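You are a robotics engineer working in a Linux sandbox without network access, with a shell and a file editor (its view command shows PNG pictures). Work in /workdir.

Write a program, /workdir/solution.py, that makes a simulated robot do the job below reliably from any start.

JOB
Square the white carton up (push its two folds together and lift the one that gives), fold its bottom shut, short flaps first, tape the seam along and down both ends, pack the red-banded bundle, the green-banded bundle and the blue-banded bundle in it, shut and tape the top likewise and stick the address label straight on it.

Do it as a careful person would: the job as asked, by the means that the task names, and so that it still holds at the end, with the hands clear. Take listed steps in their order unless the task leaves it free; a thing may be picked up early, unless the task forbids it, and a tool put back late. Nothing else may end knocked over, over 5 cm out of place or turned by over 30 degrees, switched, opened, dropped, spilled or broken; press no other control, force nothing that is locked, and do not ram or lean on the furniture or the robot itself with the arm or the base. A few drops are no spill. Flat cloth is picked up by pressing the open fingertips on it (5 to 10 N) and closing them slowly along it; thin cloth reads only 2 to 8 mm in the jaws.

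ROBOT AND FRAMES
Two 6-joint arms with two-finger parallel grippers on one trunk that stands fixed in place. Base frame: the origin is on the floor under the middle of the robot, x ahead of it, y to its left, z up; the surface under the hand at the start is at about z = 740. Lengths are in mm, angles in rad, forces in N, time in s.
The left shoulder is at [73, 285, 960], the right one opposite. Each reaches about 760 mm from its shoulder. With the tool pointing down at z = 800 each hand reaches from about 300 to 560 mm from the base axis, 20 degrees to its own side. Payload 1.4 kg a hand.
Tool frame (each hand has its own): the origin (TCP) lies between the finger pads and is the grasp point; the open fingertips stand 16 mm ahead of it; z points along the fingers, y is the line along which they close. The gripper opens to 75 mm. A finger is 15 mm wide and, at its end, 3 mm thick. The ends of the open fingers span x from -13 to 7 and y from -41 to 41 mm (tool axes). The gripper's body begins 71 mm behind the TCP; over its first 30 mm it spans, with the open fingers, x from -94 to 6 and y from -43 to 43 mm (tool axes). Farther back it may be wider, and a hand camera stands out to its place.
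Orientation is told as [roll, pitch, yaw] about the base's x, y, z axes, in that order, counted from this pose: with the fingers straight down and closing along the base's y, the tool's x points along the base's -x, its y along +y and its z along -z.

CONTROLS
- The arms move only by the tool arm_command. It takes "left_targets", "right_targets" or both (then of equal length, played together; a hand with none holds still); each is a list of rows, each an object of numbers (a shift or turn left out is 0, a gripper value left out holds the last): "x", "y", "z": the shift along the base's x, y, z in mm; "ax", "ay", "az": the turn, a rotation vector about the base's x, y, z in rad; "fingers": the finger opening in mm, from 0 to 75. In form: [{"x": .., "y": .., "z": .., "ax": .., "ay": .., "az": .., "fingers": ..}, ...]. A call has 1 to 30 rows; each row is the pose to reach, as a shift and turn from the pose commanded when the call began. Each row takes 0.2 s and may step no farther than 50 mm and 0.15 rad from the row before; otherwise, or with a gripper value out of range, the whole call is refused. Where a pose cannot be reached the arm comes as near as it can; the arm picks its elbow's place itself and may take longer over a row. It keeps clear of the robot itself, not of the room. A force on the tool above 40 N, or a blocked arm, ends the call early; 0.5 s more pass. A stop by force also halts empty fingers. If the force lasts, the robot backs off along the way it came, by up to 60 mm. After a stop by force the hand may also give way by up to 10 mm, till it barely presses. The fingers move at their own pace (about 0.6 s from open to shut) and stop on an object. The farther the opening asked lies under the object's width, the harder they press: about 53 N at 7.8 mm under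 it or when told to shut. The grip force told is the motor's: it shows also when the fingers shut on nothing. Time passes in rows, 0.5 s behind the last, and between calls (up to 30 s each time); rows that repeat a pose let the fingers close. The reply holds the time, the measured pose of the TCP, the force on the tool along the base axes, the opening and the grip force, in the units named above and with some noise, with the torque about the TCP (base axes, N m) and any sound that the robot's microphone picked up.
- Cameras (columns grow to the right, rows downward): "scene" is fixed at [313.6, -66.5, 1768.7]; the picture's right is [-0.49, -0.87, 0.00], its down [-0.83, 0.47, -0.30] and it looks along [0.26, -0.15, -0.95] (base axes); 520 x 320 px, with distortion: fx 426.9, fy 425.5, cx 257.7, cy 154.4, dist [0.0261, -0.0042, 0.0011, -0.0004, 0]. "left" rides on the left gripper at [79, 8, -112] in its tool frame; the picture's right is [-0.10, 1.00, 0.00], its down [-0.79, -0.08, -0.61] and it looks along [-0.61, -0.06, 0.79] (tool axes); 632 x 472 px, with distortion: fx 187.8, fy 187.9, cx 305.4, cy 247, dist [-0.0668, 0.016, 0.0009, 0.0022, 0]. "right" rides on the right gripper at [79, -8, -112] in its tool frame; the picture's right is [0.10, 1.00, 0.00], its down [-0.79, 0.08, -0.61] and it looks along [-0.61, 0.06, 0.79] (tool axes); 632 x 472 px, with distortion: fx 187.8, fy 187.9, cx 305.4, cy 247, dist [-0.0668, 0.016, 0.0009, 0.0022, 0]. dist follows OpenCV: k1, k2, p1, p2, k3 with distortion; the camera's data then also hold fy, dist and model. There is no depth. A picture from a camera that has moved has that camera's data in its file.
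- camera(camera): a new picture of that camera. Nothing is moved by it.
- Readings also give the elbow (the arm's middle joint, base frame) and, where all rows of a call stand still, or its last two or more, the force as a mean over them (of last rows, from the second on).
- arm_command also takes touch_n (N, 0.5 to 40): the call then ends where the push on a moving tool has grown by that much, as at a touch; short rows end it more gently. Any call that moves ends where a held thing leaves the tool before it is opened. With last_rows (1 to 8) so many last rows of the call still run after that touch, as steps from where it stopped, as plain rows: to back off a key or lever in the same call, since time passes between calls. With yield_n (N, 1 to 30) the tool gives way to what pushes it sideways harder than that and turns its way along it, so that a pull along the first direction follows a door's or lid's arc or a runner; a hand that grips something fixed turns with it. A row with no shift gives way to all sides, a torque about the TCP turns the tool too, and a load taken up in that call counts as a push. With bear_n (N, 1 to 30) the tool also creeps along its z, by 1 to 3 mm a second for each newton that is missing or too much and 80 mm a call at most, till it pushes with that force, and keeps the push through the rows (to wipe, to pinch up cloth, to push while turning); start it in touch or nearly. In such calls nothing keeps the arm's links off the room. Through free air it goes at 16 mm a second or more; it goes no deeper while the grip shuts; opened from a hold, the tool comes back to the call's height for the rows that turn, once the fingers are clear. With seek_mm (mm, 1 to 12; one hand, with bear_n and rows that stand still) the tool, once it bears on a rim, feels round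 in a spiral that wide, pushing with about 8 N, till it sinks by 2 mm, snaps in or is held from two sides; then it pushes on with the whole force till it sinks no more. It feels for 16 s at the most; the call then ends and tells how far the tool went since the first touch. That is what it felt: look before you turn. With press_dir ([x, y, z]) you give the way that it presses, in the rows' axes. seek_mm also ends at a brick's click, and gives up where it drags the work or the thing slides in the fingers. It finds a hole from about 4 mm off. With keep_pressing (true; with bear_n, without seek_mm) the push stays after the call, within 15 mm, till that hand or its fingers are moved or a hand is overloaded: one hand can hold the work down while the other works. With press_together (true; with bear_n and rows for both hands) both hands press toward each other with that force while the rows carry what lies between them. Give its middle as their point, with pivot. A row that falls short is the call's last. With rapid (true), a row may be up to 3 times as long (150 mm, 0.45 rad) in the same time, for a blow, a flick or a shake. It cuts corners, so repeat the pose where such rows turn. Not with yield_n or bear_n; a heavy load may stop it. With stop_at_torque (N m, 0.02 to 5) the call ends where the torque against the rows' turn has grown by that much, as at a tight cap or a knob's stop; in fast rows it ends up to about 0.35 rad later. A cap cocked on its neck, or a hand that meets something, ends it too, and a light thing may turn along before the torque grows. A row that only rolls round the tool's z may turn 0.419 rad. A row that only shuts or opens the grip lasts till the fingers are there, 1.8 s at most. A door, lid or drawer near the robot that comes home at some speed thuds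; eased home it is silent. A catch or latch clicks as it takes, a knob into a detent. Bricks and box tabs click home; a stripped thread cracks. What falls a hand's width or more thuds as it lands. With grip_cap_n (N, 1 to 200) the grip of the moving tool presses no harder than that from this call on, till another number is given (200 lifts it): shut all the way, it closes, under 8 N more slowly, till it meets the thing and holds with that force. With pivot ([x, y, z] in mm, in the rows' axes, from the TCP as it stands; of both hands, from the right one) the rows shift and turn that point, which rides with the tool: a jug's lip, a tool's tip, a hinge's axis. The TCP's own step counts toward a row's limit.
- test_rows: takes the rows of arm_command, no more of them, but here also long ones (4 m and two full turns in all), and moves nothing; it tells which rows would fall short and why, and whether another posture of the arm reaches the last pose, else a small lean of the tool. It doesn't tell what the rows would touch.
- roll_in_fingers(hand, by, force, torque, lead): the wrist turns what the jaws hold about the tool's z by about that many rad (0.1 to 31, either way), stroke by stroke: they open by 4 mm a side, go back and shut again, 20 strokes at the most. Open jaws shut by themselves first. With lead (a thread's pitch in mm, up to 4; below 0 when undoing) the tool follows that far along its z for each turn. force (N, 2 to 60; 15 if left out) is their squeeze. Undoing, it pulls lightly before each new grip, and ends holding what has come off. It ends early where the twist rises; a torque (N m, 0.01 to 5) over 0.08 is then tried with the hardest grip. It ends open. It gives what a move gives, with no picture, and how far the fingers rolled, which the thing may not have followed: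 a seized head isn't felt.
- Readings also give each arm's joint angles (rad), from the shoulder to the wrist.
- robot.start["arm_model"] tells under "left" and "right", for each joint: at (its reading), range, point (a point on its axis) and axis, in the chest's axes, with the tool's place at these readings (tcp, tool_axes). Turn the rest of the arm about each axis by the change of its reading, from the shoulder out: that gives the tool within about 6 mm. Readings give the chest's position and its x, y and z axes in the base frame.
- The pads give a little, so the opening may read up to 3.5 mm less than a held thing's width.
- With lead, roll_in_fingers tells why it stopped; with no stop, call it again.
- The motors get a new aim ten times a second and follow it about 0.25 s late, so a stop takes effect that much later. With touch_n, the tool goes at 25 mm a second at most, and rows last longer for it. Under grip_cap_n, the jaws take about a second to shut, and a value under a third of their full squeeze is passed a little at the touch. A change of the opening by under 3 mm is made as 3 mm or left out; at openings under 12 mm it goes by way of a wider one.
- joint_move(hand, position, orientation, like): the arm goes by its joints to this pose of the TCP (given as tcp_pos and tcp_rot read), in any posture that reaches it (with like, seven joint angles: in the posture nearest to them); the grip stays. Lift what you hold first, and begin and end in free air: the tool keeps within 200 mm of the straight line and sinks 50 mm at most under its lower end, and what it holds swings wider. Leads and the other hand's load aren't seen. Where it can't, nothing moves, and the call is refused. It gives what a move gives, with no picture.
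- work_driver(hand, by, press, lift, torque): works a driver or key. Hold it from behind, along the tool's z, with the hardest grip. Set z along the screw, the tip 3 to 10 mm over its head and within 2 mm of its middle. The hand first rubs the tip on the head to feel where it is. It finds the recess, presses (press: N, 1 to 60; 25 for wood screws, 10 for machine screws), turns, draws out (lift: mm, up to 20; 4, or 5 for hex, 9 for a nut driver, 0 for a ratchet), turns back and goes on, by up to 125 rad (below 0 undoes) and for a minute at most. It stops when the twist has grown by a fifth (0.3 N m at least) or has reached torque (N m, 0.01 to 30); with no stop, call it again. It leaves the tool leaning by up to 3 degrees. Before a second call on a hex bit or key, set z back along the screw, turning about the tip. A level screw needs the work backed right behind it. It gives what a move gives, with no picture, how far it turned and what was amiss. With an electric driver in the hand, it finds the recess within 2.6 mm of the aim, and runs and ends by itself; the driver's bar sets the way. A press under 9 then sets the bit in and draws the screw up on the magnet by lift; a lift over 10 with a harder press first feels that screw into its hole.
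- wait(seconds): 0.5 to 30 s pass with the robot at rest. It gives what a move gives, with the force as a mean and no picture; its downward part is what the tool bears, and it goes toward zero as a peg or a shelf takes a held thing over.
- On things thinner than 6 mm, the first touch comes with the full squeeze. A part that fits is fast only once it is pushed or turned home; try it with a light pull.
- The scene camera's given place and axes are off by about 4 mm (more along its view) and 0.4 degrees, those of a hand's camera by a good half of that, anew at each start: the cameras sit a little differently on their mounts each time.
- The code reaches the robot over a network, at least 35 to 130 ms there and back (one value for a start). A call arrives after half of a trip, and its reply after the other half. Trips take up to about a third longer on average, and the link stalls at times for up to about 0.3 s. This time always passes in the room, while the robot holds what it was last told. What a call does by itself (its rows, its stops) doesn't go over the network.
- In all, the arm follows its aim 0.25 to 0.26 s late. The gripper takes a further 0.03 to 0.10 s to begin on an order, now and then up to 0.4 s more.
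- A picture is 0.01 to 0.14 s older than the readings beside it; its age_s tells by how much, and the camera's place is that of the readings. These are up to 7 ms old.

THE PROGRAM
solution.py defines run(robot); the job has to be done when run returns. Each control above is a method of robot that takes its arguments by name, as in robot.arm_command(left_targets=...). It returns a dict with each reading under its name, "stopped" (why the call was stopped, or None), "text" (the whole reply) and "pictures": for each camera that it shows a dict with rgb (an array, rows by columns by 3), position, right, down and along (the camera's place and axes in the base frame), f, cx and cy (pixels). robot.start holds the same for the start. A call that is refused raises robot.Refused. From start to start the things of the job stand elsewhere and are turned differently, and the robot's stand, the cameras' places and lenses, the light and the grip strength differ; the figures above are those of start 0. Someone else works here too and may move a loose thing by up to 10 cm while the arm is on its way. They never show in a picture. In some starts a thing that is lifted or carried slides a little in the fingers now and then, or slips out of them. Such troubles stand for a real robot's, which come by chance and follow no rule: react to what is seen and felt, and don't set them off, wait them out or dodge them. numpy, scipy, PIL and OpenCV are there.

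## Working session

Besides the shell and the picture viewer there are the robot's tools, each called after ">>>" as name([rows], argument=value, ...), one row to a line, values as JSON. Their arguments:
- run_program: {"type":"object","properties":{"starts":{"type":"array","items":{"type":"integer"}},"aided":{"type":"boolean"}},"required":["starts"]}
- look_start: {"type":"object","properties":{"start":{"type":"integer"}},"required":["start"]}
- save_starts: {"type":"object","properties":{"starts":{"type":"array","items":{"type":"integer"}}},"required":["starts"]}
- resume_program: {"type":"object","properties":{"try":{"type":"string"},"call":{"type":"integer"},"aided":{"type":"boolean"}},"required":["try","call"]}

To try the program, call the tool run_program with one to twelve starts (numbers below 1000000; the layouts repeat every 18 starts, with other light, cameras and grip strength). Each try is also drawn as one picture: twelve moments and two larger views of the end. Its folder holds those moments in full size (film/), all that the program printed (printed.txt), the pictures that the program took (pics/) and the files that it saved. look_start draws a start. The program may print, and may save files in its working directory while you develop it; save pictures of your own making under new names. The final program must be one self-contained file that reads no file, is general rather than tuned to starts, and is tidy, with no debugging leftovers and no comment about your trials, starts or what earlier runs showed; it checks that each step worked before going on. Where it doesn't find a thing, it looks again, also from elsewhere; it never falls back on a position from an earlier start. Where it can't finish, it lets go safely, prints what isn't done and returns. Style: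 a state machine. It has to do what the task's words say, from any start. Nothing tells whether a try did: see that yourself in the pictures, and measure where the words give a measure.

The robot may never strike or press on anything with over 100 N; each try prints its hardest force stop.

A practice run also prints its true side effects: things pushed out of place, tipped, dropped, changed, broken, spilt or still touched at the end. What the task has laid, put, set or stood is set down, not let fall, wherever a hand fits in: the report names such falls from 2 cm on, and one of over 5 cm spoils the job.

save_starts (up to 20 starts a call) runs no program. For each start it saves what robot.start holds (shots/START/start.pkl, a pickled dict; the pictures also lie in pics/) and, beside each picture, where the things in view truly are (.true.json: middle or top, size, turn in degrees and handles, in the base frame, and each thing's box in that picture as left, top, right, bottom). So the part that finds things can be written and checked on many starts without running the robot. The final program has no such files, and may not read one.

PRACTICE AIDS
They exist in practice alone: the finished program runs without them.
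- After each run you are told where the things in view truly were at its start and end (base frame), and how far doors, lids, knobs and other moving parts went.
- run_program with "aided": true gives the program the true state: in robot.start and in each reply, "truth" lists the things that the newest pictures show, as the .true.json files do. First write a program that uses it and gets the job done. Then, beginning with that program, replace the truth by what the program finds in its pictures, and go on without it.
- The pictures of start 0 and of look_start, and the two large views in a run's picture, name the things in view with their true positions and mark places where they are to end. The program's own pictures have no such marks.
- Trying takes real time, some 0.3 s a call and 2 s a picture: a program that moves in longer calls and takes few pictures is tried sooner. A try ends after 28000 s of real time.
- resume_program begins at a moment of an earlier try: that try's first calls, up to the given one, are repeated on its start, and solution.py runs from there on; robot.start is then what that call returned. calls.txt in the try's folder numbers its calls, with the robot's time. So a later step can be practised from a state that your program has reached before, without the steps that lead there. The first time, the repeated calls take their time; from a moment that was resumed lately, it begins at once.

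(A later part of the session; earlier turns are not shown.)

```bash
cd /workdir && cat src/j_stand.py src/w_run.py src/dbg.py src/e4.py
```

```text
# ---------------------------------------------------------------- standing the carton up

def carton_corners(carton):
    return np.vstack([carton.flap(side, end).at(grid((-half_width(side), half_width(side)), (0, FLAP), [0]))
                      for side, end in carton.angles])


def sight_carton(job, shot, reach, loose=(), rise=0.01, guesses=({},)):
    """The carton as it shows in a picture, or None. Guesses hold angles of its flaps, the likeliest first."""
    others = [thing for name, thing in job.things.items() if not name.startswith(('carton', 'wall'))]
    fits = [locate_carton(shot, job.carton.folded(angles), reach, dict(loose), rise, others) for angles in guesses]
    found, part = max(fits, key=lambda one: one[1] + 0.08 * (one is fits[0]))
    if part < 0.38:
        return None
    job.note_carton(found.at(found.pose + (job.carton.pose.p - found.pose.p) * Z))
    return found


def find_carton(job, loose=(), guesses=({},)):
    """Looks for the carton from one place above it after another, till two pictures agree."""
    seen, reach = {}, 45
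    for number in range(6):
        corners = carton_corners(job.carton)
        corners = corners[corners[:, 2] > corners[:, 2].max() - 85]
        shot = job.look_from(job.right, corners, (210, 340), 0.65, number > 0)
        found = sight_carton(job, shot, reach, loose, guesses=guesses)
        for earlier, other in seen.items() if found else ():
            if norm(carton_corners(found) - carton_corners(other)).max() < 14:
                both = (fit_carton([earlier, shot], one, loose) for one in (found, other))
                job.note_carton(max(both, key=lambda one: one[1])[0])
                return job.carton
        seen, reach = (seen | {shot: found}, 45) if found else (seen, 130)
    raise Failed('the carton is not to be seen')


def glance(job, arm):
    """The carton as an arm sees it from where it stands, so that the arm's errors there drop out."""
    return sight_carton(job, job.shot(arm), 30, rise=4) or job.carton


def hover(job, arm, pose, fingers, eye=None):
    """Brings a hand to a pose that is given by a function of the carton, and gives the carton as seen then."""
    job.travel(arm, pose(job.carton), fingers)
    carton = glance(job, eye or arm)
    job.move(arm, pose(carton))
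    job.settle(arm, 1.5)
    return carton


def hand_room(carton, poses, opening, ignore=()):
    """How far the hand keeps from the carton at each of the tool poses."""
    balls = hand_balls(opening)
    centres = poses.at(balls[:, :3])
    return np.min([(part.distance(centres) - balls[:, 3]).min(-1) for name, part in carton.blocks().items()
                   if not name.startswith(ignore)], 0)


def pinches(carton, end):
    """Tool poses, in the carton's frame, that take one of the flaps at one of its ends by the free edge."""
    turns = np.concatenate([about(Z, span(72, 8) * DEG) @ axes(-Y, y=s * Z) for s in (1, -1)])
    return join(*(carton.at(Pose()).flap(side, end) @ placed([x, FLAP - 10, BOARD / 2], turns, [-3, 0, 4])
                  for side in SIDES for x in span(half_width(side) - 21, 18)))


def plan_carry(job, carton, end, goals, worth):
    """The score, the arm, the pinch at one end and the goal that serve best to carry the carton."""
    grips, options = pinches(carton, end), []
    room = np.minimum(hand_room(carton.at(Pose()), grips, 24) / 10, 1 - 0.2 * (np.abs(grips.p[:, 0]) > 95))
    grips, room = grips[room > 0.25], room[room > 0.25]
    for arm in job.arms:
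        ease = dict(opening=24, touching=True, ignore=('arm', 'carton'))
        first = np.min([room] + [job.rate(arm, carton.pose @ grips @ Pose(-back * Z), **ease) for back in (0, 40)], 0)
        among = np.argsort(-first)[:120]
        ends = goals[:, None] @ grips[among]
        last = np.minimum(np.minimum(arm.reach(ends)[1], arm.reach(ends + 40 * Z)[1]) / 0.25, 1)
        score = np.minimum(last, first[among])
        score = np.where(score > 0.25, score + 0.2 * (last + first[among]) + worth[:, None], -9)
        i, j = np.unravel_index(np.argsort(-score, axis=None)[:80], score.shape)
        score = np.where(job.rate(arm, ends[i, j], **ease) > 0.4, score[i, j], -9)
        options.append((score.max(), arm, grips[among[j[score.argmax()]]], goals[i[score.argmax()]]))
    return max(options, key=lambda option: option[0])


def carry_carton(job, arm, grip, goal):
    """Takes the carton by a flap and stands it at a goal."""
    back = Pose(-40 * Z)
    job.rest(job.other(arm))
    pose = hover(job, arm, lambda seen: seen.pose @ grip @ back, 30).pose @ grip
    job.move(arm, pose, speed=50)
    job.settle(arm, 2.5, 1)
    job.trace('at the flap')
    if not 1 < job.grip(arm, 0) < 5:
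        job.move(arm, pose @ back, 30)
        raise Failed("the carton's flap was not gripped")
    job.take(arm, 'carton', grip, job.carton.at(Pose()).balls(), 0.9)
    job.shift(arm, 30 * Z, speed=60)
    job.trace('lifted')
    set_carton_down(job, arm, goal)


def set_carton_down(job, arm, goal):
    pose = goal @ arm.grasp
    job.travel(arm, pose + 30 * Z, pace=0.7)
    job.settle(arm, 3, 1)
    job.trace('carried')
    job.move(arm, pose, speed=40)
    job.move(arm, pose, push=-1.5 * Z, speed=40)
    job.trace('down')
    job.grip(arm, 30)
    job.note_carton(job.carton.at(goal).righted())
    job.move(arm, pose @ Pose(-40 * Z), speed=60)
    job.trace('let go')


def plan_swivel(job, goal):
    """The score of turning the lying carton clockwise to a goal, and the poses of both tools.

    One hand pushes on the edge of its near upper flap, the other on the far one.
    """
    own, tools = job.carton.at(Pose()), {}
    path = stack([job.carton.pose.toward(goal, part) for part in np.linspace(0, 1, 5)])
    scores = [job.table_room(path[1:].at(own.balls()[:, :3]), ('carton',), 140).min() / 25]
    slants = grid(span(20, 10), span(40, 10), (0, 180))
    turns = about(X, slants[:, 0] * DEG) @ about(Y, slants[:, 1] * DEG) @ about(Z, slants[:, 2] * DEG) @ READ_UPRIGHT
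    for arm, end in ((job.left, BOTTOM), (job.right, TOP)):
        flap = own.flap('front', end)
        pushes = flap @ placed([-70 * arm.side * flap.R[0, 0], FLAP + 9, 0], turns, -6 * Z)
        away = Pose(flap.R @ [0, 15, 0]) @ pushes
        poses = join(path[:1, None] @ away + 45 * Z, path[:1, None] @ away, path[:, None] @ pushes,
                     path[-1:, None] @ away, path[-1:, None] @ away + 45 * Z)
        score = job.rate(arm, poses, opening=0, ignore=('arm', 'carton')).min(0) - np.abs(slants) @ [0.008, 0.004, 0]
        tools[arm] = poses[:, score.argmax()]
        scores.append(score.max())
    return min(scores), tools


def swivel(job, goal, tools):
    for arm in job.arms:
        job.travel(arm, tools[arm][0], 0)
    job.follow({arm: [Step(pose) for pose in tools[arm][1:]] for arm in job.arms}, 60)
    job.note_carton(job.carton.at(goal))
    job.trace('swivelled')


def stand_up(job):
    """Stands the carton on its top flaps; first it is turned, if no hand gets at a bottom flap."""
    job.rest(job.left)
    carton = find_carton(job)
    if abs(carton.skew) > 25 * DEG:
        raise Failed('the carton has not stayed open')
    changes = grid(span(60, 30), span(60, 30), np.arange(-48, 100, 12))
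    goals = slid(work_place(job, ON_FLAPS), changes)
    room = job.table_room(goals.at(grid((-113, 0, 113), (-78, 0, 78), [-120])), ('carton',), 35)
    worth = np.tile(np.minimum(room / 15, 1) - np.abs(changes) @ [0.001, 0.001, 0.002] - 1, 2)
    goals = join(*(goals @ Pose(R=about(axis, math.pi)) for axis in (X, Y)))
    score, *plan = plan_carry(job, carton, BOTTOM, goals, worth)
    options = []
    for angle, drift in grid((25, 35, 45, 55), (-1, 0, 1)) if score < 0.8 else ():
        goal = slid(carton.pose, (0, 0, -angle)) + about(Z, -angle / 2 * DEG) @ carton.pose.R[:, 2] * angle * drift
        ease, tools = plan_swivel(job, goal)
        if ease > 0.2:
            later = plan_carry(job, carton.at(slid(goal, (-12, 0, 6))), BOTTOM, goals, worth)[0]
            options.append((min(later, 0.4 + ease) - angle / 200, goal, tools))
    best = max(options, key=lambda option: option[0], default=(-9,))
    job.trace('stand', round(score, 2), round(best[0], 2))
    if max(score, best[0]) < -1:
        raise Failed('the carton cannot be stood up')
    if best[0] > score + 0.2:
        swivel(job, *best[1:])
        return stand_up
    carry_carton(job, *plan)
    return line_up


def line_up(job):
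    """Sets the standing carton where both hands can work at its top."""
    job.rest(job.left)
    carton = find_carton(job)
    work = work_place(job, carton.pose.p[2])
    here, there = work_scores(job, stack([carton.pose, work]))
    job.trace('line up', round(here, 2), round(there, 2), work.p, round(yaw_of(work) / DEG))
    if here > min(0.5, 0.7 * there) or np.max(np.divide(carton.pose.gap(work), (11, 4 * DEG))) < 1:
        return pack if carton.taped and len(job.packed) < len(BANDS) else fold_short
    if carton.closing:
        score, *plan = plan_slide(job, work)
    else:
        score, *plan = plan_carry(job, carton, TOP, stack([work, slid(work, (0, 0, 180))]), np.zeros(2))
    if score < 0:
        raise Failed('the carton cannot be set in place')
    (carry_between if carton.closing else carry_carton)(job, *plan)
    return line_up


# ---------------------------------------------------------------- the state machine

PATIENCE, MOST_VISITS = 3, 25
AFTER_FAILURE = {square_up: place_flat, fold_short: review_flaps, fold_long: review_flaps, swing: review_flaps,
                 tape: check_tape, put_gun_down: check_tape, check_tape: review_flaps, pack: line_up,
                 take_label: reach_label, stick_label: review_label}      # any other state is simply tried again


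def ease_off(job, arm):
    job.move(arm, arm.true_pose())


def put_back(job, arm):
    """Lays what a hand holds where it came from."""
    if arm.held and job.taken == 'gun':
        put_gun_down(job)
    elif arm.held and job.taken == 'carton':
        set_carton_down(job, arm, job.carton.pose)
    elif arm.held:
        colour = job.taken.split()[-1]
        lay_bundle(job, arm, colour, arm.grasp, job.bundles[colour])


def set_down(job, arm):
    """Lowers what a hand still holds till it rests on what is below, and opens the fingers."""
    if arm.held:
        centres, radii = arm.balls(arm.q)
        job.shift(arm, (TABLE - (centres[:, 2] - radii).min()) * Z, touch_n=8)
        job.grip(arm, 75)
        job.shift(arm, 50 * Z)


def let_go(job, arms):
    """Ends all pushing, lays down what is held, and draws the arms back; the higher one first."""
    arms = sorted(arms, key=lambda arm: -arm.read.p[2])
    for act in (ease_off, put_back, put_back, set_down, Job.rest, Job.rest):
        for arm in arms:
            with suppress(Exception):
                act(job, arm)


def report(job):
    steps = {'squaring the carton up': job.carton, 'shutting and taping its bottom': job.seams > 0,
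             **{f'packing the {colour}-banded bundle': colour in job.packed for colour in BANDS},
             'shutting and taping its top': job.seams > 1, 'sticking the label on': job.label_place}
    undone = [name for name, done in steps.items() if not done]
    print('Not done: ' + ', '.join(undone) if undone else 'The carton is packed, taped and labelled.')


def enter(job, state):
    return state(job)


def work(job, state):
    """Each state does one step, checks it, and gives the next; a failure leads back to where it can be made good."""
    failures, visits = Counter(), Counter()
    while state and visits[state] < MOST_VISITS:
        visits[state] += 1
        try:
            failures[state], state = 0, enter(job, state)
        except Exception as reason:
            print(f'{state.__name__}: {reason}')
            failures[state] += 1
            if failures[state] > PATIENCE and state is not return_gun:
                break
            if not job.label_hold:
                let_go(job, [job.right] if state is take_gun else job.arms)
            state = reach_label if failures[state] > PATIENCE else AFTER_FAILURE.get(state, state)
    let_go(job, job.arms)
    report(job)


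def run(robot):
    work(Job(robot), survey)


import pickle, time, os, base64, zlib
np.set_printoptions(precision=2, suppress=True, linewidth=200)
TRUTH, BASE, STATE, DRY = {}, 0, None, 'DRY' in os.environ
def keep(name, what):
    with open(name, 'ab') as f: pickle.dump(what, f)
_note = Body.note
def note(self, reply):
    self.reply = reply; self.calls = getattr(self, 'calls', BASE - 1) + 1
    keep('log.pkl', {k: v for k, v in reply.items() if k not in ('pictures', 'arm_model')})
    for t in reply.get('truth') or []: TRUTH[t['name']] = t
    if reply.get('stopped'): print("STOP", self.calls, reply['stopped'][:150])
    for k in reply:
        if 'out of reach' in k: print("SHORT", self.calls, k[:5], reply[k])
    for l in reply.get('text', '').split('\n'):
        if 'leant' in l: print("LEAN", self.calls, l[4:9], l.split(',')[-1], l[10:18])
    if reply.get('heard', 'rip').replace('rip', '').strip(', '): print("HEARD", self.calls, reply['heard'])
    return _note(self, reply)
Body.note = note
def plain(o, top=False):
    if isinstance(o, Arm) and not top: return ('@arm', o.name)
    if isinstance(o, (Body, np.random.Generator, Shot)) and not top: return ('@body',)
    if callable(o): return ('@f', o.__name__)
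    if type(o).__name__ in globals() and hasattr(o, '__dict__') and isinstance(globals()[type(o).__name__], type):
        return ('@', type(o).__name__, {k: plain(v) for k, v in o.__dict__.items() if k not in ('robot', 'reply', 'random', 'calls')})
    if isinstance(o, dict): return ('@d', [(plain(k), plain(v)) for k, v in o.items()])
    if isinstance(o, list): return [plain(v) for v in o]
    if isinstance(o, tuple): return ('@t', [plain(v) for v in o])
    return o
def unplain(o, b):
    if isinstance(o, list): return [unplain(v, b) for v in o]
    if not isinstance(o, tuple): return o
    if o[0] == '@arm': return getattr(b, o[1])
    if o[0] == '@body': return None
    if o[0] == '@f': return globals()[o[1]]
    if o[0] == '@t': return tuple(unplain(v, b) for v in o[1])
    if o[0] == '@d': return {unplain(k, b): unplain(v, b) for k, v in o[1]}
    c = globals()[o[1]]; x = c.__new__(c); x.__dict__.update({k: unplain(v, b) for k, v in o[2].items()}); return x
def frozen(b): return dict(arms=[plain(a, True) for a in b.arms], job=plain(b, True), truth=dict(TRUTH))
def thaw(b, s):
    for a, d in zip(b.arms, s['arms']): a.__dict__.update(unplain(d, b).__dict__)
    b.__dict__.update(unplain(s['job'], b).__dict__); TRUTH.update({**s['truth'], **TRUTH})
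def dump(b, tag=None): keep('state.pkl', (b.calls, tag, pickle.dumps(frozen(b))))
def restore(b):
    thaw(b, pickle.loads(zlib.decompress(base64.b64decode(STATE))))
    if DRY: b.robot.P = {a.name: (a.sent.p, a.sent.R) for a in b.arms}
_shot = Job.shot
def shot_(self, arm):
    s = _shot(self, arm); s.call = self.calls; s.truth = {t['name']: t for t in self.reply.get('truth') or []}
    pic = {k: v for k, v in self.reply['pictures'][arm.name].items() if k != 'rgb'}
    keep('shots.pkl', (self.calls, arm.name, pic, frozen(self), s.truth)); return s
Job.shot = shot_
def true_flat(T=None):
    T = T or TRUTH; lw, bw = T['white carton left wall'], T['white carton back wall']
    x = unit((np.array(bw['pivot']) - lw['pivot']) * [1, 1, 0]); c = np.array(bw['pivot']) - 185.3 * x
    return flat_pose(c[0], c[1], math.atan2(x[1], x[0]))
def true_pose_of(name, T=None):
    t = (T or TRUTH)[name]; return flat_pose(*t['centre'][:2], t['yaw'] * DEG)
def off(A, B, turn_=360):
    return '(%.0f %.0f %.1f)' % (*(A.p - B.p)[:2], ((yaw_of(A) - yaw_of(B)) / DEG + turn_ / 2) % turn_ - turn_ / 2)
def why(b, arm, pose, **kw):
    q, room = arm.reach(pose); out = {'room': round(float(room), 2)}
    names = list(b.things) + ['arm']
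    for n in names:
        c = float(b.clearance(arm, q, ignore=tuple(m for m in names if m != n), touching=True, **kw))
        base = float(b.clearance(arm, q, ignore=tuple(names), touching=True, **kw))
        if c < base - 1e-6 and c < 20: out[n] = round(c)
    out['base'] = round(base); print('why', arm.name, out, np.round(q, 2))
def true_box(T):
    """The carton as the truth has it, upright, or None"""
    K = Carton(Pose()); A, B = [], []
    th = [t['now'] if 'back' not in n else 180 - t['now'] for U in (T, TRUTH) for n, t in U.items() if 'wall' in n and 'now' in t]
    if not th: return None
    K.skew = (90 - th[0]) * DEG
    for side in SIDES:
        ts = {'front': 'back', 'back': 'front'}.get(side, side); t = T.get(f'white carton {ts} wall')
        if t: A.append(K.wall(side).at([0, 0, 1.5])); B.append(t['centre'])
        for end, e in ((1, 'top'), (-1, 'bottom')):
            n = f'white carton {ts} {e} flap'; t = T.get(n) or TRUTH.get(n)
            if t: K.angles[side, end] = t['now'] * DEG
            if n in T: A.append(K.flap(side, end).at([0, 38.5, 1.5])); B.append(t['centre'])
    if len(A) < 3: return None
    A, B = np.array(A), np.array(B); R = Rotation.align_vectors(B - B.mean(0), A - A.mean(0))[0].as_matrix()
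    K.pose = Pose(B.mean(0) - R @ A.mean(0), R); fit_ = np.abs(K.pose.at(A) - B).max()
    if abs(R[2, 2]) > 0.7: K = K.righted()
    K.fit = fit_; K.n = len(A); return K
def box_text(K):
    if K is None: return 'no box'
    P = K.pose; fl = ' '.join(f"{s[0].upper()}{a / DEG:.0f}" for (s, e), a in K.angles.items() if e > 0) + ''.join(f" {s[0]}{a / DEG:.0f}" for (s, e), a in K.angles.items() if e < 0 and 3 < abs(a / DEG) < 86)
    return f"{np.round(P.p)} yaw {yaw_of(P) / DEG:.0f} {'' if P.R[2, 2] > 0.9995 else np.round(P.R[2], 2)} th {90 - K.skew / DEG:.0f} {fl}" + (f" fit {K.fit:.0f}" if getattr(K, 'fit', 0) > 4 else '')
def kdiff(K, T):
    if T is None: return '?'
    d = K.pose.p - T.pose.p
    return f"({d[0]:.0f} {d[1]:.0f} {d[2]:.0f} y{wrap(yaw_of(K.pose) - yaw_of(T.pose)) / DEG:.1f} s{(K.skew - T.skew) / DEG:.0f} " + ' '.join(f'{(K.angles[s, 1] - T.angles[s, 1]) / DEG:.0f}' for s in SIDES) + ')'
def now(b): return {t['name']: t for t in b.reply.get('truth') or []}
def show_box(b, tag=''): print(f"[{b.calls}] {tag} {box_text(true_box(now(b)))}")
def brief(b, arm, F=None, point=TIP):
    F = F or Pose(); p = arm.true_pose()
    print(f"   {arm.name[0]} {np.round(F.local(p.at(point)))} off{np.round((p.at(point) - arm.aim.pose.at(point)) @ F.R)} F{np.round(-arm.force @ F.R)}")
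UNTIL = ()
def enter(job, state):
    dump(job, state.__name__); print(f'[{job.calls}] ->', state.__name__, f"t={job.reply.get('t', 0):.0f} real={time.time() - T0:.0f}")
    if state.__name__ in UNTIL: raise Halt()
    try: return state(job)
    except Exception as e:
        import traceback; print('  FAIL', job.calls, type(e).__name__, e, 'at:', ' < '.join(f'{t.name}:{t.lineno}' for t in traceback.extract_tb(__import__('sys').exc_info()[2])[1:5]))
        FAILS.append(state)
        if len(FAILS) > MOST_FAILS: raise Halt()
        raise
class Halt(BaseException): pass
FAILS, MOST_FAILS = [], 0
T0 = time.time()
def resumed(robot):
    job = Job(robot)
    if STATE: restore(job)
    for a in job.arms: a.__dict__.setdefault('held', 0.0)
    job.__dict__.setdefault('packed', [])
    if getattr(job, 'gun_hold', None): job.right.grasp, job.taken = job.gun_hold, 'gun'
    if 'label feeder' in job.things: job.forget('label'); job.note_label(job.label)
    return job
def traced(name, text):
    f = globals()[name]
    def g(*a, **k):
        r = f(*a, **k); print('  ', name, text(r, *a, **k)); return r
    g.__name__ = name; globals()[name] = g
def bundle_off(c, P): return 'None' if not P else off(P, true_pose_of(c + '-banded bundle'), 180) if c + '-banded bundle' in TRUTH else '?'
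if DRY:
    def locate_bundle(shots, colour, pose, reach, **k): return pose
    def locate(shots, outline, pose, *a, **k): return pose, 1.0
    def locate_carton(shot, carton, *a, **k): return carton, 1.0
    def locate_held(shot, outline, hold, doubt, arm=None): return hold + 0
    def locate_label(shots, pose, reach): return pose
    def fit_carton(shot, carton, *a, **k): return carton, 1.0
def trace(self, *tag):
    K = true_box(now(self)); R = (K or Carton(Pose())).pose.R
    print(f"   [{self.calls}]", *tag, '|', box_text(K), '|', *[a.name[0] + ','.join(f'{v:.0f}' for v in lag(a) @ R) for a in self.arms], *label_text(now(self), K))
def label_text(T, K):
    t = T.get('address label')
    if not t or not K or norm((np.array(t['centre']) - K.pose.p)[:2]) > 110: return []
    return ['| label', np.round(K.lid.local(t['centre'])), round((t['yaw'] - yaw_of(K.pose) / DEG) % 180 - 90), t.get('tilt')]
Job.trace = trace
def run(robot):
    job = resumed(robot)
    try: main(job)
    except Halt: pass
    finally: dump(job, 'end'); print('end', job.calls); print(' ' * 2500)
if DRY:
    _tp = Arm.true_pose
    Arm.true_pose = lambda self, bent=None, errors=None: self.aim.pose if bent is None and self.aim else _tp(self, bent, errors)
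MOST_FAILS = 4
traced('sight_carton', lambda r, job, s, *a, **k: f'{s.call}{s.arm.name[0]} {r and kdiff(r, true_box(s.truth))}')
traced('find_carton', lambda r, job, *a, **k: kdiff(r, true_box(now(job))))
def true_gun(T): return true_pose_of('red tape gun', T) @ Pose([31.4, 6.2, 29])
traced('locate', lambda r, shots, o, *a, **k: f"{shots[0].call} {r[1]:.2f} " + (f"{off(r[0], true_gun(shots[0].truth))} z{r[0].p[2] - GUN_HEIGHT:.0f}" if o is GUN and 'red tape gun' in shots[0].truth else
       f"{off(r[0], true_pose_of('address label', shots[0].truth), 180)} z{r[0].p[2] - shots[0].truth['address label']['centre'][2]:.0f}" if o is LABEL and 'address label' in shots[0].truth else ''))
def main(job):
    work(job, globals()[FIRST] if STATE else survey)
UNTIL = ()
if DRY:
    def check_tape(job): job.seams += 1; return return_gun if job.carton.taped else turn_over
```

```bash
cd /workdir && sed -n 28,34p src/b_body.py; cat src/k_shut.py src/l_gun.py
```

```text
    """The radii of an arm's balls with the room that the robot keeps between its arms' links."""
    return radii + np.where(radii >= 35, 24, np.where(radii >= 19, 14, 4))


def apart(balls, others):
    """The room between an arm's balls, for each of its postures, and the other's in any of theirs."""
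    (centres, radii), spots = balls, others[0].reshape(-1, 3)


# ---------------------------------------------------------------- folding the flaps shut

HEEL_TIP, HEEL_WAY = np.array([-12.0, 0, 15]), unit([81.0, 0, 80])      # the ridge behind the shut fingers
SPRUNG = 47 * DEG                                                       # where a flap rests that has been shut
SHUT = {(side, TOP): math.pi / 2 for side in SIDES}
LID_GUESSES = [SHUT | {(side, TOP): SPRUNG for side in sides} for sides in ((), ('front',), ('back',), SIDES)]
PADDLE = np.array([-40, 65.0, -58])                                     # on the broad back of an open finger
SHORT_STROKE = [(12, 17, 35, 7.5), (25, 15, 35, 8), (40, 12, 35, 7.5), (55, 8, 35, 7), (70, 2, 30, 6.5),
                (85, -6, 25, 6.5), (96, -14, 20, 7), (104, -21, 18, 7),
                (104, -21, 18, 7)]                                      # the flap's angle, the heel's slope and overlap, the force
LONG_STROKE = [(12, 12, 9.5), (25, 10, 10.5), (37, 8, 11), (50, 6, 11.5), (60, 4, 10.5), (72, 2, 9.5), (83, 0, 9),
               (90, 0, 10)]                                             # the flap's angle, the paddle's roll, the force


def heel_step(spot, way, slope, back, push, yaw=0, roll=0):
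    """The heel on a spot, some way back from the fingertips, which point along a way and rise by a slope."""
    ahead = about(Z, yaw * DEG) @ way * math.cos(slope * DEG) + Z * math.sin(slope * DEG)
    R = axes(ahead, x=Z) @ about(Z, roll * DEG) @ axes(HEEL_WAY, x=X).T
    point = HEEL_TIP - back * HEEL_WAY - Y * np.sign(R[2, 1]) * (3 + 0.22 * back) * min(1, abs(roll) / 15)
    return Step(placed(spot, R, point), push, 0, point)


def short_stroke(carton, side, yaw=0, roll=0, shift=0):
    """The heel bears on the free edge of a short flap, and slides it in and down from where it stands."""
    way, now = -carton.wall(side).R[:, 2], carton.angles[side, TOP] / DEG
    stages = [stage for stage in SHORT_STROKE if stage[0] > now + 8]
    stages = [(now, stages[0][1], 35, force) for force in (3, 6.5)] + stages
    return [heel_step(carton.flap(side, TOP, angle * DEG).at([shift, FLAP, BOARD]) - 8 * Z * (angle < 90), way, slope,
                      back, force * (0.15 * way * (angle < 80) - Z), yaw, roll) for angle, slope, back, force in stages]


def long_step(carton, side, angle, roll, force):
    """The left paddle bears on the left end of a long flap's free edge."""
    along, inward = carton.pose.R[:, 0], -carton.wall(side).R[:, 2]
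    R = axes(along - 0.14 * Z, y=-Z) @ about(Z, -SIDES[side][1] * roll * DEG)
    spot = carton.flap(side, TOP, angle * DEG).at([0, FLAP, BOARD]) - 90 * along
    return Step(placed(spot, R, PADDLE), force * (0.12 * inward - Z), 75, PADDLE)


def long_stroke(carton, side):
    """The paddle slides a long flap in and down from where it stands."""
    now = carton.angles[side, TOP] / DEG
    stages = [stage for stage in LONG_STROKE if stage[0] > min(now, 70) + 6]
    return [long_step(carton, side, *stage) for stage in [(now, stages[0][1], force) for force in (3, 7)] + stages]


def bridge_step(carton, height, force, back=0, aside=0):
    """The right heel across the free edges of both short flaps."""
    return heel_step(carton.lid.at([back - 3, 25 + aside, height]), -carton.pose.R[:, 0], 0, 59, -force * Z, 0, -8)


def latch_step(carton, height, force):
    """The right fingertips on the folded front flap."""
    return heel_step(carton.lid.at([65, -32, height]), -carton.pose.R[:, 0], -14, 0, -force * Z, 0, -8)


def bear(job, arm, steps, settled=3):
    """Goes through steps that press down, harder where the tool lags behind and less hard where it runs ahead."""
    extra = 0.0
    for number, step in enumerate(steps):
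        for _ in range(3):
            job.follow({arm: [Step(step.pose, step.push - extra * Z, step.fingers, step.point)]}, 60)
            if number > 2 and number % 2: job.trace(number, round(extra, 1))
            behind = lag(arm)[2] * (number >= settled)
            extra = np.clip(extra + 0.12 * behind, -1, 3.5)
            if behind < 9:
                break


def fold_short(job):
    """Breaks the creases of the short flaps, so that they stay half folded."""
    carton = job.carton
    side = next((side for side in SHORT if carton.angles[side, TOP] < 49 * DEG), None)
    if not side or carton.closing:
        return fold_long
    arm, options = job.left if side == 'left' else job.right, grid(span(30, 10), span(45, 15), span(25, 25))
    poses = stack([stack([step.pose for step in short_stroke(carton, side, *one)[1::2]]) for one in options])
    score = np.minimum(job.rate(arm, poses, opening=0, ignore=('arm', 'carton')),
                       hand_room(carton, poses, 0, ('carton ' + side,)) / 15).min(1)
    chosen = options[(score - np.abs(options) @ [1 / 200, 1 / 300, 1 / 300]).argmax()]
    job.rest(job.other(arm))
    carton = hover(job, arm, lambda seen: short_stroke(seen, side, *chosen)[0].pose + 28 * Z, 0)
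    steps = short_stroke(carton, side, *chosen)
    bear(job, arm, steps)
    job.follow({arm: [Step(steps[-4].pose), Step(steps[-5].pose + 55 * Z)]}, 80)
    job.note_carton(job.carton.folded({(side, TOP): 55 * DEG}))
    job.rest(job.left)
    find_carton(job, {side: (-6, 80)})
    return fold_short if side == 'left' else line_up


def fold_down(job, side, upto=90):
    """Brings the left hand over a long flap and folds it. Gives the steps beyond an angle, which are left out."""
    eye = job.right if side == 'front' else job.left
    steps = long_stroke(hover(job, job.left, lambda seen: long_stroke(seen, side)[0].pose + 25 * Z, 75, eye), side)
    later = sum(stage[0] > upto for stage in LONG_STROKE)
    bear(job, job.left, steps[:len(steps) - later])
    return steps[len(steps) - later:]


def fold_long(job):
    """Holds the short flaps down and folds the long ones over them; the left hand stays to keep all shut."""
    left, right = job.arms
    if not job.carton.closing:
        carton = hover(job, right, lambda seen: bridge_step(seen, 85, 0).pose, 0)
        bear(job, right, [bridge_step(carton, *mark) for mark in ((45, 1), (30, 4, -7), (15, 7, -13), (0, 11, -15))])
        if lag(right)[2] > 10:
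            raise Failed('the short flaps do not go down')
        job.note_carton(job.carton.folded({(side, TOP): 95 * DEG for side in SHORT}))
        steps = fold_down(job, 'front', 50)
        job.follow({right: [bridge_step(carton, *mark) for mark in ((8, 0, -10), (45, 0, 25, 8), (100, 0, 80, 10))]}, 80)
        bear(job, left, steps, 0)
    else:
        fold_down(job, 'front')
    job.note_carton(job.carton.folded({(side, TOP): math.pi / 2 for side in (*SHORT, 'front')}))
    carton = hover(job, right, lambda seen: latch_step(seen, 30, 0).pose, 0)
    bear(job, right, [latch_step(carton, 4, force) for force in (3, 11)])
    job.follow({left: [Step(left.true_pose()), Step(left.true_pose() + 100 * Z)]}, 100)
    fold_down(job, 'back')
    job.move(left, left.aim.pose, push=-12 * Z, point=PADDLE)
    job.follow({right: [latch_step(carton, height, 0) for height in (4, 50)]}, 80)
    job.note_carton(job.carton.folded(SHUT))
    carton = find_carton(job, guesses=LID_GUESSES)
    job.trace('shut')
    if abs(lag(left)[2]) > 12 or min(carton.angles[side, TOP] for side in LONG) < 80 * DEG:
        raise Failed('the long flaps are not held shut')
    return swing


def review_flaps(job):
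    """Sees how the flaps stand after they had to be let go."""
    eased = {(side, TOP): min(job.carton.angles[side, TOP], 55 * DEG) for side in SIDES}
    guesses = [eased, eased | {('front', TOP): SPRUNG}, LID_GUESSES[-1], SHUT]
    find_carton(job, {} if job.carton.closing else dict.fromkeys(SHORT, (-6, 80)), guesses)
    return line_up


# ---------------------------------------------------------------- handling the tape gun

GUN_MIDDLE = Pose([-31.4, -6.2, 0])
GUN_BALLS = np.array([(*about(Z, k * 60 * DEG) @ (26 * X), 30) for k in range(6)]
                     + [(110, -62, z, 13) for z in (-16, 0, 16)] + [(70, -35, z, 18) for z in (-12, 12)]
                     + [(x, -24, 0, 16) for x in range(-70, -181, -22)])
WORKING_GRIPS = grid((-80, -88), (-6, -3, 0, 4), (0, -10, 10), [0])
OTHER_GRIPS = grid((-80, -92, -105, -120, -140, -165), span(40, 10), (0, -10, 10, -20, 20, -30, 30), (0, 180))


def gun_grip(x=-86, tilt=0, roll=0, spin=0):
    """A grip of the gun's handle from its upper side; without spin, the camera is toward the hub."""
    R = about(X, roll * DEG) @ about(Y, -tilt * DEG) @ axes(-Z, x=X) @ about(Z, spin * DEG)
    return Pose([x, -24, 0], R) @ Pose(4 * Z)


def gun_scores(job, poses, grips):
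    """Scores grips of the gun where it lies, and the way down to them."""
    options = dict(opening=50, load=NO_LOAD, touching=True, ignore=('arm', 'gun'))
    return np.minimum(*(job.rate(job.right, poses @ grips + height * Z, **options) for height in (0, 50)))


def grip_worth(job, rows):
    """Scores rows of gun_grip's arguments for taking the gun up; the nearer to square and to the hub, the better."""
    grips, balls = stack([gun_grip(*row) for row in rows]), hand_balls(50)
    centres = grips.at(balls[:, :3])
    room = (np.maximum(norm(centres[..., :2]) - 56, centres[..., 2] - 28) - balls[:, 3]).min(-1)    # to the roll
    score = np.minimum(np.minimum(gun_scores(job, job.gun, grips), room / 6), 0.8)
    return np.where(score > 0.1, score - np.abs(rows - [-84, -2, 0, 0]) @ [1 / 250, 1 / 200, 1 / 60, 0], -9)


def gun_places(job):
    """Free places for the gun round its home, and how far each is from it; 1 is out of place."""
    changes = grid(span(132, 12), span(132, 12), np.arange(-24, 85, 6))
    places = slid(job.gun_home @ GUN_MIDDLE, changes) @ GUN_MIDDLE.inverse()
    cost = np.maximum(norm(changes[:, :2]) / 50, np.abs(changes[:, 2]) / 30) + norm(changes) / 1000
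    points, home = places.at(GUN_BALLS[:, :3]), job.gun_home.at(GUN_BALLS[:, :3])
    beyond = job.table.local(points)[..., 0].max(-1) - job.table.local(home)[:, 0].max()
    room = job.table_room(points[:, :11], ('gun',))
    free = (room > min(25, room[cost.argmin()] - 3)) & (beyond < 25)
    return places[free], cost[free]


def find_gun(job):
    """Looks for the gun where it was last, and then all over the table. If it was moved there, so is its home."""
    last, lay_there = job.gun, 'gun body' in job.things
    shot = job.look_from(job.right, last.at(GUN.points[::4]), (220, 330), 0.75)
    pose, part = locate([shot], GUN, last, 125, 45, 12)
    if part < 0.45:
        pose, part = locate(overview(job), GUN, flat_pose(250, -500, 0, GUN_HEIGHT), (320, 300), 180, 14)
    if part < 0.4:
        raise Failed('the tape gun is lost')
    job.note_gun(pose)
    if not job.gun_home or lay_there and last.gap(pose)[0] > 25:
        job.gun_home = pose @ last.inverse() @ (job.gun_home or last)


def check_hold(job):
    job.see_hold(job.right, GUN, job.right.grasp, GUN_BALLS, 0.3)


def pick_gun(job, x, tilt, roll, spin):
    arm, planned, grip = job.right, job.gun, gun_grip(x, tilt, roll, spin)
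    job.travel(arm, planned @ grip + 55 * Z, 50)
    pose, part = locate([job.shot(arm)], GUN, planned, 30, 10, 6, rise=5)
    if part < 0.35 or arm.reach(pose @ grip)[1] < -0.02:
        raise Failed('the tape gun is not where it was')
    job.move(arm, pose @ grip + 35 * Z)
    job.settle(arm, 1.5)
    job.move(arm, pose @ grip, speed=60)
    job.settle(arm, 2)
    if arm.true_pose().p[2] > arm.aim.pose.p[2] + 5 or not 17 < job.grip(arm, 0) < 29:
        job.grip(arm, 50)
        job.shift(arm, 55 * Z)
        raise Failed('the tape gun was not gripped')
    job.take(arm, 'gun', gun_grip(x, tilt, 0, spin), GUN_BALLS, 4)
    job.shift(arm, 25 * Z, speed=50)
    check_hold(job)


def lay_gun(job, goal):
    """Lays the gun down till the table bears it, and lets go."""
    arm = job.right
    job.travel(arm, goal @ arm.grasp + 25 * Z, margin=12, pace=0.7)
    check_hold(job)
    pose = goal @ arm.grasp
    job.move(arm, pose + 15 * Z)
    job.settle(arm, 3, 2)
    job.move(arm, pose, speed=40)
    job.move(arm, pose, push=-4.5 * Z, speed=40)
    job.grip(arm, 50)
    job.note_gun(goal)
    job.move(arm, pose + 55 * Z, speed=80)


def nearest_place(job, places, cost, hold):
    """The place of least cost at which the gun can be laid down with a hold, and that cost."""
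    among = np.flatnonzero(job.right.reach(places @ hold)[1] > 0.04)
    among = among[np.argsort(cost[among])[:150]]
    score = gun_scores(job, places[among], hold)
    total = np.where(score > 0.25, cost[among] + 0.3 * np.maximum(0.8 - score, 0), 9)
    return (places[among[total.argmin()]], total.min()) if len(among) else (None, 9)


def move_gun(job, places, cost):
    """Takes the gun with any grip that serves, and lays it at the best of some places."""
    worth, options = grip_worth(job, OTHER_GRIPS), []
    for number in np.argsort(-worth)[:40]:
        if worth[number] > -9:
            goal, price = nearest_place(job, places, cost, gun_grip(*OTHER_GRIPS[number] * [1, 1, 0, 1]))
            options.append((price - worth[number], goal, OTHER_GRIPS[number]))
    price, goal, row = min(options, key=lambda option: option[0], default=(9, None, None))
    job.trace('move gun', round(price, 2), row)
    if price > 5:
        raise Failed('the hand does not get at the tape gun')
    pick_gun(job, *row)
    lay_gun(job, goal)


def take_gun(job):
    """Takes the gun for taping; first it is turned, if the wrist does not reach round to that grip."""
    find_gun(job)
    worth = grip_worth(job, WORKING_GRIPS)
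    if worth.max() > 0.1:
        pick_gun(job, *WORKING_GRIPS[worth.argmax()])
        return tape
    places, cost = gun_places(job)
    among = np.flatnonzero(job.right.reach(places @ gun_grip(tilt=-2))[1] > 0.16)
    among = among[np.argsort(cost[among])[:300]]
    among = among[gun_scores(job, places[among], gun_grip(tilt=-2)) > 0.8]
    move_gun(job, places[among], cost[among])
    return take_gun


def put_gun_down(job):
    goal, price = nearest_place(job, *gun_places(job), job.right.grasp)
    if price > 5:
        raise Failed('there is no place for the tape gun')
    lay_gun(job, goal)
    return check_tape


def return_gun(job):
    """Sees to it that the gun lies as it was found."""
    find_gun(job)
    shift, angle = (job.gun @ GUN_MIDDLE).gap(job.gun_home @ GUN_MIDDLE)
    if shift < 38 and angle < 24 * DEG:
        return reach_label
    move_gun(job, *gun_places(job))
    return return_gun
```

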